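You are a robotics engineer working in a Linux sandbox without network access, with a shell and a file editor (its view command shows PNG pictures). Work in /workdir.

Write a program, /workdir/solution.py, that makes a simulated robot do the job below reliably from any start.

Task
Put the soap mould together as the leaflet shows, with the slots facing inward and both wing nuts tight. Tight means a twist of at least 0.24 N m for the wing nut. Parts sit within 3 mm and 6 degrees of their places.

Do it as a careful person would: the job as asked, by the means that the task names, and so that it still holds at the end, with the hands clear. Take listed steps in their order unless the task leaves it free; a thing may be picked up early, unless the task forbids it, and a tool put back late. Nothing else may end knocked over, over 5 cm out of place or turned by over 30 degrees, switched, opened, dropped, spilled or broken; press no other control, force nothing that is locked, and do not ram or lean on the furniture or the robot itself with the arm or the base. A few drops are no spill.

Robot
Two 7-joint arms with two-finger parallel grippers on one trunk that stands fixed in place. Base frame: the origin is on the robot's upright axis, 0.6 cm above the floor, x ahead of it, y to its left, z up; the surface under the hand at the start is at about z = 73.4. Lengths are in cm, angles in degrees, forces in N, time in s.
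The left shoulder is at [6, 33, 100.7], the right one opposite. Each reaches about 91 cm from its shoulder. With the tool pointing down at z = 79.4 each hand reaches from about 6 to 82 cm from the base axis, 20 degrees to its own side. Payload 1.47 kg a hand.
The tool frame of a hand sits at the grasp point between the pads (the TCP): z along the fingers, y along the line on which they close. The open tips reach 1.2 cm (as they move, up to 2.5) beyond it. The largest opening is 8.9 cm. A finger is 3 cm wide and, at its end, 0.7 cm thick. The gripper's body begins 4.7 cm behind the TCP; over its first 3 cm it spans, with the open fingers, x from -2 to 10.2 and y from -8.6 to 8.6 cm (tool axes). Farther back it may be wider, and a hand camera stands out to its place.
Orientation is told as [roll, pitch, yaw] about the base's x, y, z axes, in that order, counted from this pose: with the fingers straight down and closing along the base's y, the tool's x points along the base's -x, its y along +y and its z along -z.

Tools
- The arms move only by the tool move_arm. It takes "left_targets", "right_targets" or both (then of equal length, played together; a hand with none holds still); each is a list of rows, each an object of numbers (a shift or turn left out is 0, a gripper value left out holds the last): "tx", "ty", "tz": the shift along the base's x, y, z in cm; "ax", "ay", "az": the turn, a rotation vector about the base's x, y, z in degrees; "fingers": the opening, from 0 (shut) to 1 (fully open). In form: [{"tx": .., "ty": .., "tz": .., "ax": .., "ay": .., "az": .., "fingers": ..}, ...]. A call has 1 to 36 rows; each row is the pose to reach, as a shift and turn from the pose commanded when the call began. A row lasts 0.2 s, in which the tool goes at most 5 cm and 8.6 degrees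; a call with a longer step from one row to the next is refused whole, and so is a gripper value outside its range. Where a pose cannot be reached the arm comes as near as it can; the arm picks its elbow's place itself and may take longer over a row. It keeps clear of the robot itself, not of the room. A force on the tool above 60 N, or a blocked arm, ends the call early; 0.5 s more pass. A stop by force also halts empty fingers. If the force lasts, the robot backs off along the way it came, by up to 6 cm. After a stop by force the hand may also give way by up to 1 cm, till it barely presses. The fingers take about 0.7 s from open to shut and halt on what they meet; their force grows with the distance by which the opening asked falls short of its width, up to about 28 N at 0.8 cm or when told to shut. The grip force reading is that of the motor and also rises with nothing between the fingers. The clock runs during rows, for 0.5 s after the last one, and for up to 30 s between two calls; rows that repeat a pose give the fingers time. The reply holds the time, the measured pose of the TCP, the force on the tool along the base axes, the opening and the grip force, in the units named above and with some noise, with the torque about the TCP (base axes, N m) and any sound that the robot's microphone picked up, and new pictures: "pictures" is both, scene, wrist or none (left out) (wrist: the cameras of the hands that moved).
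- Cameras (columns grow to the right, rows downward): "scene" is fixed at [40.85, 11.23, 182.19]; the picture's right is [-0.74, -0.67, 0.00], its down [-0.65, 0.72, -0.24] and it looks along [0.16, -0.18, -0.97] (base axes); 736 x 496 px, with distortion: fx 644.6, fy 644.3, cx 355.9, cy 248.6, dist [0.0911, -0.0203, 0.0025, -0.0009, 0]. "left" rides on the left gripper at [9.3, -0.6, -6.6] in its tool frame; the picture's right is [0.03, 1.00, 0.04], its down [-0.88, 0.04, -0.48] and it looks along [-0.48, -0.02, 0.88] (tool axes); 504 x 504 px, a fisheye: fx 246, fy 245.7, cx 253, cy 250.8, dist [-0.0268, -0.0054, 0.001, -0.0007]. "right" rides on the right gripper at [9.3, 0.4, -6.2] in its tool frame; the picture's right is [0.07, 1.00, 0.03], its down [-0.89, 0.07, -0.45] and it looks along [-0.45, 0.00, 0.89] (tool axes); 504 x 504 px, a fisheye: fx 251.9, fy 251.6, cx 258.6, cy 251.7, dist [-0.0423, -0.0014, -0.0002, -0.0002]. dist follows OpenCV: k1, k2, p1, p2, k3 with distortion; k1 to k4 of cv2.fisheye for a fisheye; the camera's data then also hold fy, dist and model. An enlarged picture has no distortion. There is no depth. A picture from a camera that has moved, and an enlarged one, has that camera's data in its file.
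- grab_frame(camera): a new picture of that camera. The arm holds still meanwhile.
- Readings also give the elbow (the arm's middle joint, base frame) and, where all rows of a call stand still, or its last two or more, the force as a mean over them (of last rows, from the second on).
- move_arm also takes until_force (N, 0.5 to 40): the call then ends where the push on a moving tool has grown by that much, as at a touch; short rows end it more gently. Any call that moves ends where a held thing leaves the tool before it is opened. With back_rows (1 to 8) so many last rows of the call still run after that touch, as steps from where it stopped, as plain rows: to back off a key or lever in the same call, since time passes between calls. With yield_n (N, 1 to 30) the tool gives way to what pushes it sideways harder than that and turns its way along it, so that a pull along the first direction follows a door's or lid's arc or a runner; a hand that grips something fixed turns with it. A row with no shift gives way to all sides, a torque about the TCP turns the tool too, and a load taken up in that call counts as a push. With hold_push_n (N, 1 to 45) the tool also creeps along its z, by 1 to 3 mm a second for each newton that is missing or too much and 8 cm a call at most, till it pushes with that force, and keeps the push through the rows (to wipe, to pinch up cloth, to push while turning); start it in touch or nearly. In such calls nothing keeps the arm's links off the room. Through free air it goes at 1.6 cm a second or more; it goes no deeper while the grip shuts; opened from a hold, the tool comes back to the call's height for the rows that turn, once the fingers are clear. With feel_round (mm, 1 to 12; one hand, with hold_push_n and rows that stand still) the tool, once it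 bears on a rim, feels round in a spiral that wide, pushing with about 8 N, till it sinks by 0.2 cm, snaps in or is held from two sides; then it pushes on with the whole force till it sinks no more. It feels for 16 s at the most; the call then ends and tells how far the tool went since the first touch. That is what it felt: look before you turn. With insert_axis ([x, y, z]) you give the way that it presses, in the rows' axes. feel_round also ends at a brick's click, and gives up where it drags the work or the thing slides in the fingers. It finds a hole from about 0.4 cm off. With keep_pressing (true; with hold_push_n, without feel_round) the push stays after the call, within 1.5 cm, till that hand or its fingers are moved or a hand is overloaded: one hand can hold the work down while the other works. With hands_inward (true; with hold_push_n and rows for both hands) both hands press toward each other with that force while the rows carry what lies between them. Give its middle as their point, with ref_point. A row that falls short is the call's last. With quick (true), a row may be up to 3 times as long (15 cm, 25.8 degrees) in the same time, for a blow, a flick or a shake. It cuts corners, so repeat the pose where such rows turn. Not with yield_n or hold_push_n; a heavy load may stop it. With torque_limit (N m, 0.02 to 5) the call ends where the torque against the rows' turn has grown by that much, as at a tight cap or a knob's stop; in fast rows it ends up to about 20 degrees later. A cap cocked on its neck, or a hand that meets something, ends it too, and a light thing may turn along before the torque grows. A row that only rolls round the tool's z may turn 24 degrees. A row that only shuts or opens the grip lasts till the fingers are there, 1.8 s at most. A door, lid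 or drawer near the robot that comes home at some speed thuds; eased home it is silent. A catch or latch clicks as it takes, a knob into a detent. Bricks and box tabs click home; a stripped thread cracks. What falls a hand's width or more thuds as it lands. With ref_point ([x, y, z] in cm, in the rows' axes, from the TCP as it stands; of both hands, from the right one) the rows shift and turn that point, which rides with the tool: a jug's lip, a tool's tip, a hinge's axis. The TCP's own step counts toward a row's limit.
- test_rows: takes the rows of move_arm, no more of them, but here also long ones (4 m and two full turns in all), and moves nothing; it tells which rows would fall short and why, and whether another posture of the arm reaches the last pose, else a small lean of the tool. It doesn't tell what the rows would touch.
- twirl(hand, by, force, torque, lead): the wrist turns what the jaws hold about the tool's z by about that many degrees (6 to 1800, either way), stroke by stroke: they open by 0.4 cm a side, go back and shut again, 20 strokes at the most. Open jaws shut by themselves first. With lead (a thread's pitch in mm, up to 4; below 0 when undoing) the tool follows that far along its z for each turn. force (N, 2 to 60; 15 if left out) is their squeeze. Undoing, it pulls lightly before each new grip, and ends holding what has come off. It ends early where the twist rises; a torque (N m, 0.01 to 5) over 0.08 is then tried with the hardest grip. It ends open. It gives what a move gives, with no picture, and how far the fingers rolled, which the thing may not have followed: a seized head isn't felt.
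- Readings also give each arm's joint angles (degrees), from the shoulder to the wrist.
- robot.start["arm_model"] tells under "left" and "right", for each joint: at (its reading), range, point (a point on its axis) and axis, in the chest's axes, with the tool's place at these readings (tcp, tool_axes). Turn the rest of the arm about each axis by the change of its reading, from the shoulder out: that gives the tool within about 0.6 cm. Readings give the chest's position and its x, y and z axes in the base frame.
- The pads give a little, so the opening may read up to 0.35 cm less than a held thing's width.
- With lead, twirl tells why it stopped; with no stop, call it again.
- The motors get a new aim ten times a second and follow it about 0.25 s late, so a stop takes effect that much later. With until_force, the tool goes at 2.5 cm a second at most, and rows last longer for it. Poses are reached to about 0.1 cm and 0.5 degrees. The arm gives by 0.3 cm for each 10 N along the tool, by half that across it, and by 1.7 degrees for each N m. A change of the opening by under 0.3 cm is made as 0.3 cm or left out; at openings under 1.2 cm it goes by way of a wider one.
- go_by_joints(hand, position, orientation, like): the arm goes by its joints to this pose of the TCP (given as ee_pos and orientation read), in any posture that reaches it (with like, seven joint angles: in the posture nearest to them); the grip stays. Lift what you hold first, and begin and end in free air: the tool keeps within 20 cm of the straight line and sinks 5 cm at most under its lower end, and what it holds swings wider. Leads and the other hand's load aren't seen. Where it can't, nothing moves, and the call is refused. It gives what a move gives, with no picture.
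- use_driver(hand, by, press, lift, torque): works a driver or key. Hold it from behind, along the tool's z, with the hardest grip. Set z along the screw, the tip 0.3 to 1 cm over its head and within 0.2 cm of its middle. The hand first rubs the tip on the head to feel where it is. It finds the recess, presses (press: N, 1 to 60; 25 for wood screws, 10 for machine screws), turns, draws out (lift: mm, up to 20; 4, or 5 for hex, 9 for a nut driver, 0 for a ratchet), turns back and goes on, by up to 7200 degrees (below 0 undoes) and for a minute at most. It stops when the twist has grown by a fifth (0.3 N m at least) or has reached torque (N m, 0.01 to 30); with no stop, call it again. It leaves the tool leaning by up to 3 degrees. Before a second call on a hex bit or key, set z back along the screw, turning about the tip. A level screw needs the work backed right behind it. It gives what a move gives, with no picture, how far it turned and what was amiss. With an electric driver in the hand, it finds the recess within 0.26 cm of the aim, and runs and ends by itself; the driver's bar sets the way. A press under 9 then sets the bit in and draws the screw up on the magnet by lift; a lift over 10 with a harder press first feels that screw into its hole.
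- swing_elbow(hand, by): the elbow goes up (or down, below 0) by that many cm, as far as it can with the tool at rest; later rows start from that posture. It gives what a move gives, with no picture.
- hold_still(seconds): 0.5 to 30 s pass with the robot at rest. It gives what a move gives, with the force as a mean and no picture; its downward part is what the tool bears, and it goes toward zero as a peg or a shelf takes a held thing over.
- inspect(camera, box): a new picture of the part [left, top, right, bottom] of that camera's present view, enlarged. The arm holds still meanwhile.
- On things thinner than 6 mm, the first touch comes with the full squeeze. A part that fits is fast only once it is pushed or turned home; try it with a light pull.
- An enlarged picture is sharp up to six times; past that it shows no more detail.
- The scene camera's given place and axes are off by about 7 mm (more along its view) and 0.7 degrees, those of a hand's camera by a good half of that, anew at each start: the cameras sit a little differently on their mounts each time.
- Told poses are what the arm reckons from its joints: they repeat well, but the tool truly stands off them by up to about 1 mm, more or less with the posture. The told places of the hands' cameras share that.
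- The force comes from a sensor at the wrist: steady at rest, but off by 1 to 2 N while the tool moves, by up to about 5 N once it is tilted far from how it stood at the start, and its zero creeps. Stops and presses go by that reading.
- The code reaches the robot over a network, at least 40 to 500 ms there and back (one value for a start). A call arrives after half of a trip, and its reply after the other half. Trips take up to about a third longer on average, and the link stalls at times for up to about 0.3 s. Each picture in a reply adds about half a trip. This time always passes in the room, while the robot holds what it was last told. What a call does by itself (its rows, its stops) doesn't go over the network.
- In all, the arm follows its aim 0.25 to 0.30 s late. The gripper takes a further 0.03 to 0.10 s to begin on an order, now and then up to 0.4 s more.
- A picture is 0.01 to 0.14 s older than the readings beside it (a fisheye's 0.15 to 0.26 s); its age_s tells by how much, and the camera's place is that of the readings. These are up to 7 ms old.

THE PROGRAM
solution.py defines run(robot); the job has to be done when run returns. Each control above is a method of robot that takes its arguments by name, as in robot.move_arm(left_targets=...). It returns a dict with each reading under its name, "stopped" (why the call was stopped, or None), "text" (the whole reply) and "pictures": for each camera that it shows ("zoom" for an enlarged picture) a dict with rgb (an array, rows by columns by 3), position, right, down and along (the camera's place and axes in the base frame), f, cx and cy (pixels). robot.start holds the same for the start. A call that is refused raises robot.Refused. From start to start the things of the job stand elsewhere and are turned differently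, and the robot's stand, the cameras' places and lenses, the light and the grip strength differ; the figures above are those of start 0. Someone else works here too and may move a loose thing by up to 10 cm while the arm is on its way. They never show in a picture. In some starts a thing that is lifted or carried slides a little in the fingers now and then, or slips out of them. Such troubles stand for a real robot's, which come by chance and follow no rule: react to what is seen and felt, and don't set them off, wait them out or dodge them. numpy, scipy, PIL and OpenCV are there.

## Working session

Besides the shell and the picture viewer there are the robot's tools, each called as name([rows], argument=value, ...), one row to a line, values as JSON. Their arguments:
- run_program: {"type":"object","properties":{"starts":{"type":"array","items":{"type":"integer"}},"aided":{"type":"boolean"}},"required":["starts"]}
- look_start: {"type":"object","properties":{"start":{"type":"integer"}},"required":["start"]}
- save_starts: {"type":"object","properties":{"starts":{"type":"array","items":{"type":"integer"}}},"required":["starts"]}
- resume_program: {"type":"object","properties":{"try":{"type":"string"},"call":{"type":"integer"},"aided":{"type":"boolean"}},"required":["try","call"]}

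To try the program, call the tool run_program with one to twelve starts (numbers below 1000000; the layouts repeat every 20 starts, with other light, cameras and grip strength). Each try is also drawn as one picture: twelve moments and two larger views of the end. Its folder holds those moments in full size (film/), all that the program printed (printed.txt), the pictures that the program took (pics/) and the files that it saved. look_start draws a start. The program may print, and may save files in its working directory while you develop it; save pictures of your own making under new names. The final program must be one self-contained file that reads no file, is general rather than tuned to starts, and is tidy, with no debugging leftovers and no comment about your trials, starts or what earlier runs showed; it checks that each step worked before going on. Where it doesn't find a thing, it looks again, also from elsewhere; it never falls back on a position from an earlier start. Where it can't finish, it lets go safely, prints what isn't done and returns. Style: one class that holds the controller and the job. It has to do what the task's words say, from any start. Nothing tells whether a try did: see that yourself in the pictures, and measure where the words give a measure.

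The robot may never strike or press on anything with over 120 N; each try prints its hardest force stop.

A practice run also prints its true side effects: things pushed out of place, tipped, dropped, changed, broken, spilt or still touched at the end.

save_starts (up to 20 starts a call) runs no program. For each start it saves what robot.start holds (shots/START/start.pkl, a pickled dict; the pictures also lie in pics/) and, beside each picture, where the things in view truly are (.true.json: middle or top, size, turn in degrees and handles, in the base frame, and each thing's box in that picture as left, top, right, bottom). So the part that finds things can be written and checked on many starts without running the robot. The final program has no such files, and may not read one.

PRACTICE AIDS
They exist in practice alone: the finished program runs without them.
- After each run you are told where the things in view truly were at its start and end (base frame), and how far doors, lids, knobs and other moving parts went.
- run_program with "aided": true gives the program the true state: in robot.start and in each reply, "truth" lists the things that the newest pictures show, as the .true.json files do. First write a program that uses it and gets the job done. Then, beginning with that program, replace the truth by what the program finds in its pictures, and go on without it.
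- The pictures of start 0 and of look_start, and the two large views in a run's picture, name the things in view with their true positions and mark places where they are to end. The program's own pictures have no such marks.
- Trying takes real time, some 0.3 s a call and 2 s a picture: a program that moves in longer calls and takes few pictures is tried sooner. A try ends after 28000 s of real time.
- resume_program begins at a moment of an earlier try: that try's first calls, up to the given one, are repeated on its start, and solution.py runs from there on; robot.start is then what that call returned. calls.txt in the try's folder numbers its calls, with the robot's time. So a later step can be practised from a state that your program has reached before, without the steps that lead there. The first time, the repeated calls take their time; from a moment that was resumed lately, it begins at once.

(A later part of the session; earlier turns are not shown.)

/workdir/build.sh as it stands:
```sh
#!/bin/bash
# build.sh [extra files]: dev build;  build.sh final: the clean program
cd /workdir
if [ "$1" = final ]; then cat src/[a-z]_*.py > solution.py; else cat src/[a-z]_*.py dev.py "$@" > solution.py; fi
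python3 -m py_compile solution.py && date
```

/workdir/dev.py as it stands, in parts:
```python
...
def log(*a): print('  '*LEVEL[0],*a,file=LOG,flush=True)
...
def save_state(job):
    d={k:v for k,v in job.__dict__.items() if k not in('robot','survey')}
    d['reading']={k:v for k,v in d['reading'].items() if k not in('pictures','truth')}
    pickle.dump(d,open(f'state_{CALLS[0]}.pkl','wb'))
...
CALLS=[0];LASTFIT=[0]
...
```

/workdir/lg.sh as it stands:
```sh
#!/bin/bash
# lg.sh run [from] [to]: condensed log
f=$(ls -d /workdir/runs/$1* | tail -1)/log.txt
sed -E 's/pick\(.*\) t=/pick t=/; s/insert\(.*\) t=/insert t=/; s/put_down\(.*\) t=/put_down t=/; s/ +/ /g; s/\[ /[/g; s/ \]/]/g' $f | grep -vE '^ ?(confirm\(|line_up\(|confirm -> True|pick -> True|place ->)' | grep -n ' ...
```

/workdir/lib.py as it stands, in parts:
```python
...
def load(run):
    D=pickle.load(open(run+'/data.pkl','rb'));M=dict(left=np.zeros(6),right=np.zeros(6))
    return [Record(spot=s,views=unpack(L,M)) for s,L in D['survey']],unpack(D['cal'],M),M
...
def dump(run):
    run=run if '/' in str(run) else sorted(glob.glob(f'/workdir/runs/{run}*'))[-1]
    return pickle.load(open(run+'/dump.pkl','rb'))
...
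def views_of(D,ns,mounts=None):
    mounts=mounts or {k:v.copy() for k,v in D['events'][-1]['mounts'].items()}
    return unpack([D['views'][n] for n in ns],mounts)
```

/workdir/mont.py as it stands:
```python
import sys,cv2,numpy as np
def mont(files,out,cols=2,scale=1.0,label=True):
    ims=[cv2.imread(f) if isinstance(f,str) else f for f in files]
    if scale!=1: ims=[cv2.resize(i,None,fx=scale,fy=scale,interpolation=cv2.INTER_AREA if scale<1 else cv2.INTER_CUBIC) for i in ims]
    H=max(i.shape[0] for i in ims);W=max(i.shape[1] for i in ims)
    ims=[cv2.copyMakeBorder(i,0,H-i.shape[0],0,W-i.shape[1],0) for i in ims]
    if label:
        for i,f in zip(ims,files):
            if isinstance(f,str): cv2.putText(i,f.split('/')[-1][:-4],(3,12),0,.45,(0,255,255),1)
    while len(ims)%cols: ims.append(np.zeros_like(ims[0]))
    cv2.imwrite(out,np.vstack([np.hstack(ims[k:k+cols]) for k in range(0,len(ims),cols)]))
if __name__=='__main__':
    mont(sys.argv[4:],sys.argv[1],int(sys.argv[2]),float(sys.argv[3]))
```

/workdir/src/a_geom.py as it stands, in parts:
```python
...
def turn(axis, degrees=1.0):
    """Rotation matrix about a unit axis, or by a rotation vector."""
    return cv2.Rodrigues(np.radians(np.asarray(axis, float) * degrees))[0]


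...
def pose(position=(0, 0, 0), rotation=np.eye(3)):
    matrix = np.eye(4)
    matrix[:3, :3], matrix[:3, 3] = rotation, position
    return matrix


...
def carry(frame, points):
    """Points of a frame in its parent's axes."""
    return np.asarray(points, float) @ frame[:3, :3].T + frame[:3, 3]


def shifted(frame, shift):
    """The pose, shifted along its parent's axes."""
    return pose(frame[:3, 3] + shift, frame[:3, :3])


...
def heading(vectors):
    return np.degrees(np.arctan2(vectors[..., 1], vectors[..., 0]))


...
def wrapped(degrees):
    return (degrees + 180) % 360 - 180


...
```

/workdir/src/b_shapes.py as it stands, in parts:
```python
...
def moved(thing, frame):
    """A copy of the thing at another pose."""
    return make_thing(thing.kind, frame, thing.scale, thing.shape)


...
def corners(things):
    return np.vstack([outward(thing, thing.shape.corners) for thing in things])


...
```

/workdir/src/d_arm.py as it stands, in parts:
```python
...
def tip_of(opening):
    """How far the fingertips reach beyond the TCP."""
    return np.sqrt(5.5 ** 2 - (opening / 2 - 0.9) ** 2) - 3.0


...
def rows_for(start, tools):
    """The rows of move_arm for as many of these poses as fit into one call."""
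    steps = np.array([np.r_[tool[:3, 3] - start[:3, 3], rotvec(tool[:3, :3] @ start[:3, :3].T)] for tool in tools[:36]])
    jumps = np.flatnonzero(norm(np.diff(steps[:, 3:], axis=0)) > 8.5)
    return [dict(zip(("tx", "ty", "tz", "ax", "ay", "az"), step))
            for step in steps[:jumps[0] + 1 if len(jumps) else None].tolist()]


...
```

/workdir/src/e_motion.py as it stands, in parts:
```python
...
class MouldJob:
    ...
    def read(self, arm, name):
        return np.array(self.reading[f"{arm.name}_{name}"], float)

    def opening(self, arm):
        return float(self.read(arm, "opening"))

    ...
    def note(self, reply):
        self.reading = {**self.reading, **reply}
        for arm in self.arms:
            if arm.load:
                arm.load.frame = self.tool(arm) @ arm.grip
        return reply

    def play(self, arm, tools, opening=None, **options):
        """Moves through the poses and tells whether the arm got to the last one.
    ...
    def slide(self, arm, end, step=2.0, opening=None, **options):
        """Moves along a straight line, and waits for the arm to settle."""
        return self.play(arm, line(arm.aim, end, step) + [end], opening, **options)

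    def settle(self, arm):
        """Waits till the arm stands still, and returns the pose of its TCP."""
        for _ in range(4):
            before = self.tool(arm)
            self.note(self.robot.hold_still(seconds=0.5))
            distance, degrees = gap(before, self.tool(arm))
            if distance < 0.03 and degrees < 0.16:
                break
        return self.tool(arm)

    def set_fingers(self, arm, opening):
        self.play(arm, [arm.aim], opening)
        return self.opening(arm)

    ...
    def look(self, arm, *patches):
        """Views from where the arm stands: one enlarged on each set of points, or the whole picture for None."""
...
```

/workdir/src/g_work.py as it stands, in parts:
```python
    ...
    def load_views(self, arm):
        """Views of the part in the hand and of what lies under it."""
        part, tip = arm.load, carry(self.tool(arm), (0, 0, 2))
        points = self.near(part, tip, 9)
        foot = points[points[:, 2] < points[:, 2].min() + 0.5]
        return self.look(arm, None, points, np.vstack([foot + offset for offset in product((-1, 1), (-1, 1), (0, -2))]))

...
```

```bash
cd /workdir && ./lg.sh 015 1 100 200; python3 - <<'E'
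exec(open('/workdir/lib.py').read())
D=dump('015');print(len(D['views']))
V=views_of(D,range(len(D['views'])))
mont([v.bgr for v in V[1:]],'v/a.png',4,0.9)
E
```

```text
1: plan -> plan(right pt[0. 0. 1.7] at<[52.03 -45.97 76.76][0. 0. 89.9]> to<[49.62 -19.3 84.92][0.6 -0.5 75.]> seat 0 cost 0.06) 
2: pick t=540 call=289 cpu=1
3: score [v0 v1] wing nut 1 0.70 sup 0.70 n 403 moved [0.01 0.08 0.02] [-0.27 0.14 -1.47]
4: set_fingers -> 3.76 
5: score [v2 v3 v4] wing nut 1 0.76 sup 0.76 n 798 moved [-0.01 0.01 -0.01] [-0.15 -0.47 0.24]
6: score [v2 v3 v4] wing nut 1 0.76 sup 0.76 n 795 moved [-0.01 0.02 -0.02] [-0.28 -0.49 0.24]
7: score [v2 v3 v4] wing nut 1 0.76 sup 0.76 n 796 moved [-0.01 0.02 -0.02] [-0.28 -0.49 0.25]
8: score [v2 v3 v4] base 10 0.51 sup 0.44 n 309 moved [-0.01 0.16 0.07] [-0.3 0.32 -0.46]
9: score [v5 v6 v7] wing nut 1 0.77 sup 0.77 n 796 moved [0.01 -0.01 -0.03] [-0.07 -0.09 -0.01]
10: score [v5 v6 v7] wing nut 1 0.77 sup 0.77 n 794 moved [0.01 0. -0.04] [-0.15 -0.1 -0.02]
11: score [v5 v6 v7] wing nut 1 0.77 sup 0.77 n 794 moved [0.01 0. -0.04] [-0.15 -0.1 -0.02]
12: score [v5 v6 v7] base 10 0.47 sup 0.36 n 421 moved [0.03 -0.04 0.] [-0.08 0.06 -0.05]
13: line_up -> <[49.3 -19.12 85.15][179.6 0.1 104.3]> 
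14: hover h 2.59 xy [0.03 -0.03] F [0.3 -0.2 0.9] T [0.03 0.03 -0.01] open 3.76 j7 -89.3 t 574.7
15: ! 312 stopped in row 19 (right hand): the force on the tool changed by as much as was asked; the commanded pose now lies on the row's line, as far along as the tool got stopped in row 19 (right ha
16: play short <[49.3 -19.12 85.45][0.4 -0.1 -75.7]> at <[49.31 -19.17 85.7][0.6 -0.2 -75.6]> [0.5 -0.4 1.4] [56.5 7.3 -39.1 129.9 6.3 44.1 -91.2]
17: touch h 0.55 xy [0.01 -0.05] F [0.5 -0.4 1.4] T [0.04 0.08 -0.02] open 3.76 j7 -91.2 t 580.6
18: saved 316
19: turn 0 0 h 0.54 xy [-0.02 -0.03] F [-2.4 -1.2 5.6] T [0.03 0.08 0.02] open 3.76 j7 -45.9 t 583.3
20: turn 0 1 h 0.53 xy [-0.03 0.] F [-0.2 -0.6 3.9] T [0.03 0.07 0.03] open 3.76 j7 -1.6 t 584.4
21: turn 0 2 h 0.51 xy [-0.02 0.03] F [-1.5 1. 3.9] T [0.01 0.09 0.03] open 3.76 j7 41.8 t 585.5
22: turn 0 3 h 0.5 xy [0.02 0.04] F [-0.7 -0.4 3.9] T [0.03 0.05 0.03] open 3.76 j7 85.5 t 586.6
23: set_fingers -> 5 
24: set_fingers -> 3.76 
25: regrip h 0.42 xy [-0.01 -0.05] F [0.3 -0.6 0.8] T [0.08 0.03 0.] open 3.76 j7 -89.9 t 594.1
26: turn 1 0 h 0.4 xy [-0.03 -0.04] F [-0.9 -0.9 3.9] T [0.05 0.08 0.02] open 3.76 j7 -45.1 t 595.2
27: turn 1 1 h 0.39 xy [-0.03 -0.01] F [-0.4 -0.9 3.8] T [0.06 0.09 0.01] open 3.76 j7 -0.5 t 596.4
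28: turn 1 2 h 0.38 xy [-0.03 0.01] F [-1.3 0.8 4.1] T [0.01 0.07 0.03] open 3.76 j7 43.4 t 597.5
29: turn 1 3 h 0.36 xy [-0. 0.01] F [-0.1 -0.4 4.] T [0.05 0.03 0.03] open 3.76 j7 87.1 t 598.6
30: set_fingers -> 5 
31: set_fingers -> 3.76 
32: regrip h 0.26 xy [-0.01 -0.06] F [0.3 -0.5 1.2] T [0.06 0.07 0.] open 3.76 j7 -89.0 t 605.5
33: turn 2 0 h 0.24 xy [-0.02 -0.05] F [-1.9 -0.9 5.5] T [0.01 0.09 0.03] open 3.76 j7 -43.8 t 606.6
34: turn 2 1 h 0.23 xy [-0.03 -0.02] F [-0.7 -0.9 3.7] T [0.05 0.09 0.03] open 3.76 j7 0.7 t 607.7
35: turn 2 2 h 0.23 xy [-0.01 0.03] F [-0.4 -0.7 3.7] T [0.03 0.09 0.02] open 3.76 j7 45.2 t 608.8
36: turn 2 3 h 0.22 xy [0.01 0.04] F [-0.5 -0.2 4.] T [0.05 0.09 0.03] open 3.76 j7 89.3 t 610.0
37: set_fingers -> 5 
38: set_fingers -> 3.76 
39: regrip h 0.12 xy [0.01 -0.02] F [0.3 -0.6 1.1] T [0.07 0.06 -0.01] open 3.76 j7 -87.7 t 617.7
14
```

View /workdir/v/a.png

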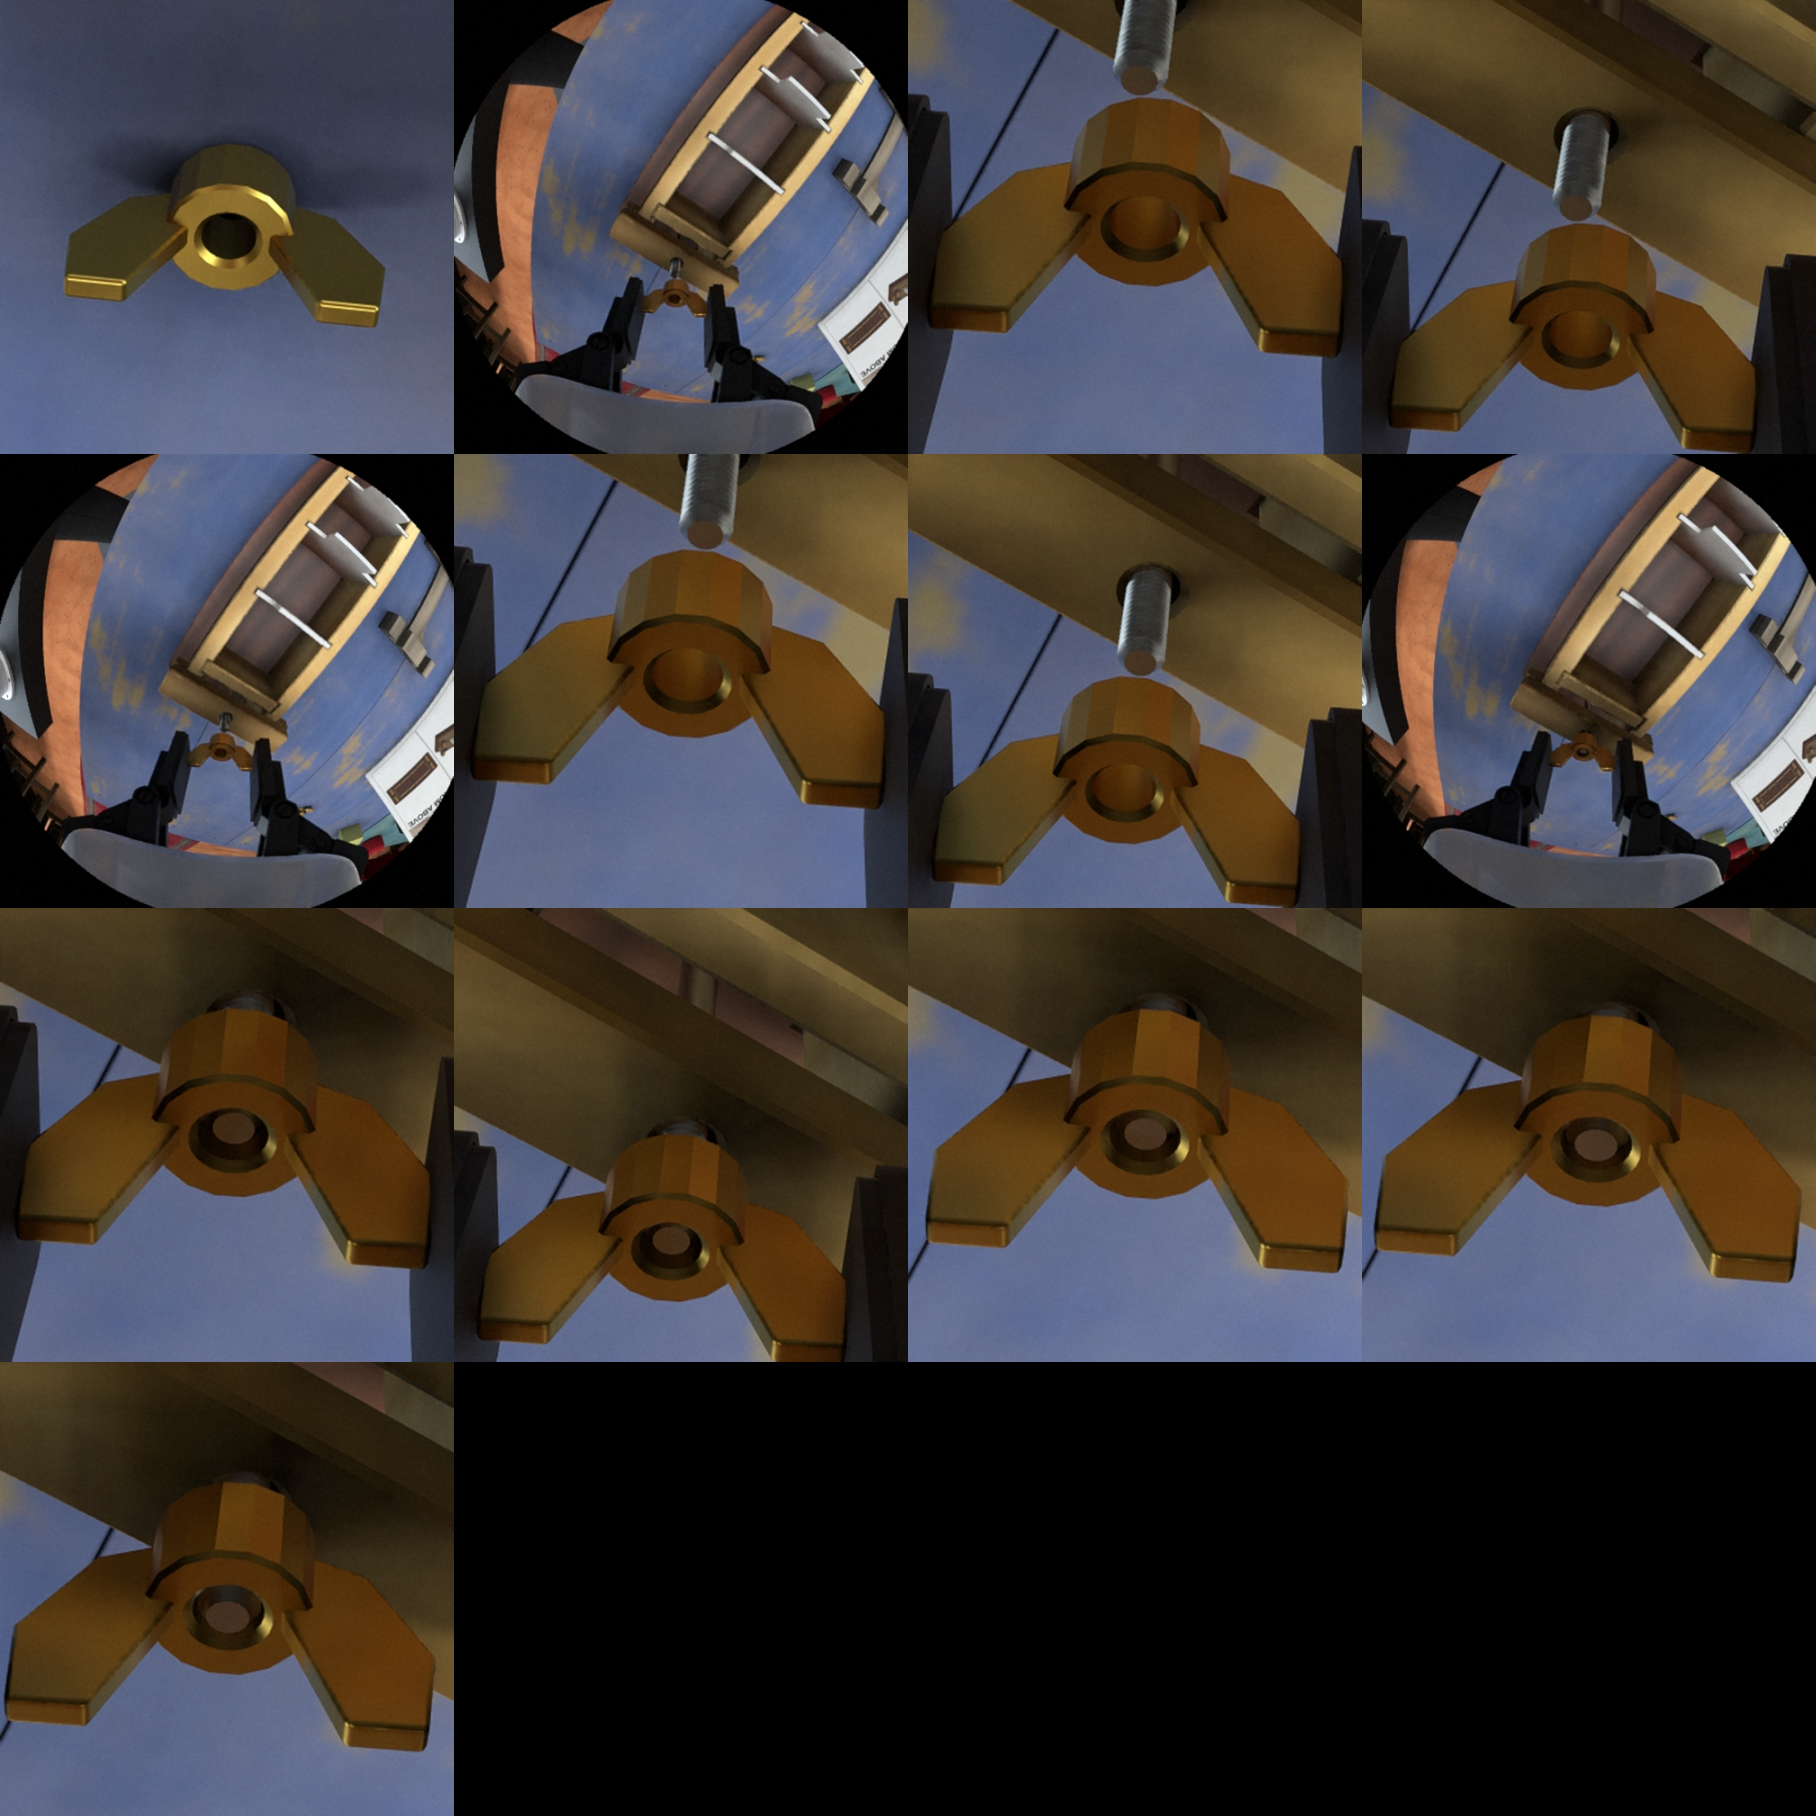

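```bash
cd /workdir && cat > x1.py <<'E'
RESUME=('015_start0',316)
def EXPERIMENT(j):
    arm=j.right; part=arm.load
    tool=pickle.load(open('/workdir/runs/015_start0/tool.pkl','rb'))
    def st(tag):
        t=j.tool(arm);log(tag,'h',round(t[2,3]-tool[2,3],2),'xy',t[:2,3]-tool[:2,3],'F',j.read(arm,'force'),'T',j.read(arm,'torque').round(3),'open',j.opening(arm),'j7',j.read(arm,'joint angles')[6],'t',j.reading['t'])
    for k in range(16):
        r=j.note(j.robot.move_arm(right_targets=[dict(az=-22.5*i) for i in range(1,9)],hold_push_n=3,torque_limit=0.1))
        st(f'turn {k}')
        if r['stopped']: break
        h=j.tool(arm)[2,3]-tool[2,3]
        j.note(j.robot.move_arm(right_targets=[dict(fingers=5/8.87)]))
        arm.aim=j.tool(arm);end=shifted(tool,h*Z)
        j.note(j.robot.move_arm(right_targets=[dict(zip(('tx','ty','tz'),((end-arm.aim)[:3,3]).tolist()),az=float(wrapped(heading(end[:3,0])-heading(arm.aim[:3,0])-180)+180)*i/8) for i in range(1,9)]+[]))
        j.note(j.robot.move_arm(right_targets=[dict(fingers=0)]))
    save_state(j); log('saved',CALLS[0])
    for k in range(25):
        r=j.note(j.robot.move_arm(right_targets=[dict(az=-1.5),dict(az=-3),dict(az=-3),dict(az=-3)]))
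        st(f'step {k}')
        if abs(j.read(arm,'torque')[2])>0.9: break
    j.load_views(arm)
E
./build.sh x1.py
```

```text
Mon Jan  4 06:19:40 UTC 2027
```

resume_program(try="015_start0", call=316)

```text
start 0: the program ran to its end; ended at 629 s after 23 calls; force stops 0; side effects: none; picture: runs/016_start0/film.png
truly, at the start (base frame, cm): mould base middle [53.0, -5.7, 78.3], turned -105.0 degrees; slotted board middle [66.4, -1.3, 77.2], turned -102.0 degrees; end board middle [60.7, 32.2, 76.5], turned 88.0 degrees; wooden yoke middle [60.8, -30.0, 74.6], turned 154.0 degrees; slotted board middle [71.9, -2.5, 77.2], turned -102.0 degrees; end board middle [60.0, 16.3, 76.5], turned 88.0 degrees; wooden yoke middle [71.9, -24.3, 74.6], turned -180.0 degrees; white divider middle [60.5, 28.2, 77.4], turned 88.0 degrees; white divider middle [60.3, 24.2, 77.4], turned 88.0 degrees; white divider middle [60.2, 20.3, 77.4], turned 88.0 degrees; wing nut middle [70.5, -41.4, 74.2], turned 58.0 degrees; wing nut middle [55.5, -27.7, 74.2], turned -12.0 degrees; divider rack middle [60.3, 24.2, 74.6], turned -92.0 degrees; board rack middle [69.1, -1.9, 74.6], turned -102.0 degrees
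truly, at the end (base frame, cm): mould base middle [52.9, -5.7, 78.3], turned -106.0 degrees; slotted board middle [49.7, -4.8, 77.7], turned -106.0 degrees; end board middle [49.6, -17.2, 78.1], turned 74.0 degrees; wooden yoke middle [49.2, -19.1, 80.6], turned 74.0 degrees; slotted board middle [56.1, -6.6, 77.7], turned 75.0 degrees; end board middle [56.1, 5.7, 78.1], turned 75.0 degrees; wooden yoke middle [56.7, 7.6, 80.6], turned -105.0 degrees; white divider middle [51.4, -11.3, 79.0], turned 74.0 degrees; white divider middle [54.5, -0.2, 79.0], turned 74.0 degrees; white divider middle [52.9, -5.7, 79.0], turned 74.0 degrees; wing nut middle [70.5, -41.4, 74.2], turned 58.0 degrees; wing nut middle [49.2, -19.1, 83.1], turned -168.0 degrees; board rack middle [69.1, -1.9, 74.6], turned -102.0 degrees; leaflet middle [90.5, -10.3, 87.2], turned -102.0 degrees
^^^^^^^^^^^^^^^^^^^^^^^^^^^^^^^^^^^^^^^^^^^^^^^^^^^^^^^^^^^^^^^^^^^^^^^^^^^^^^^^^^^^^^^^^^^^^^^^^^^^^^^^^^^^^^^^^^^^^^^^^^^^^^^^^^^^^^^^^^^^^^^^^^^
           ~~~~~~~~~~~~^^
Refused: row 1 steps farther than a row can; nothing moved
```

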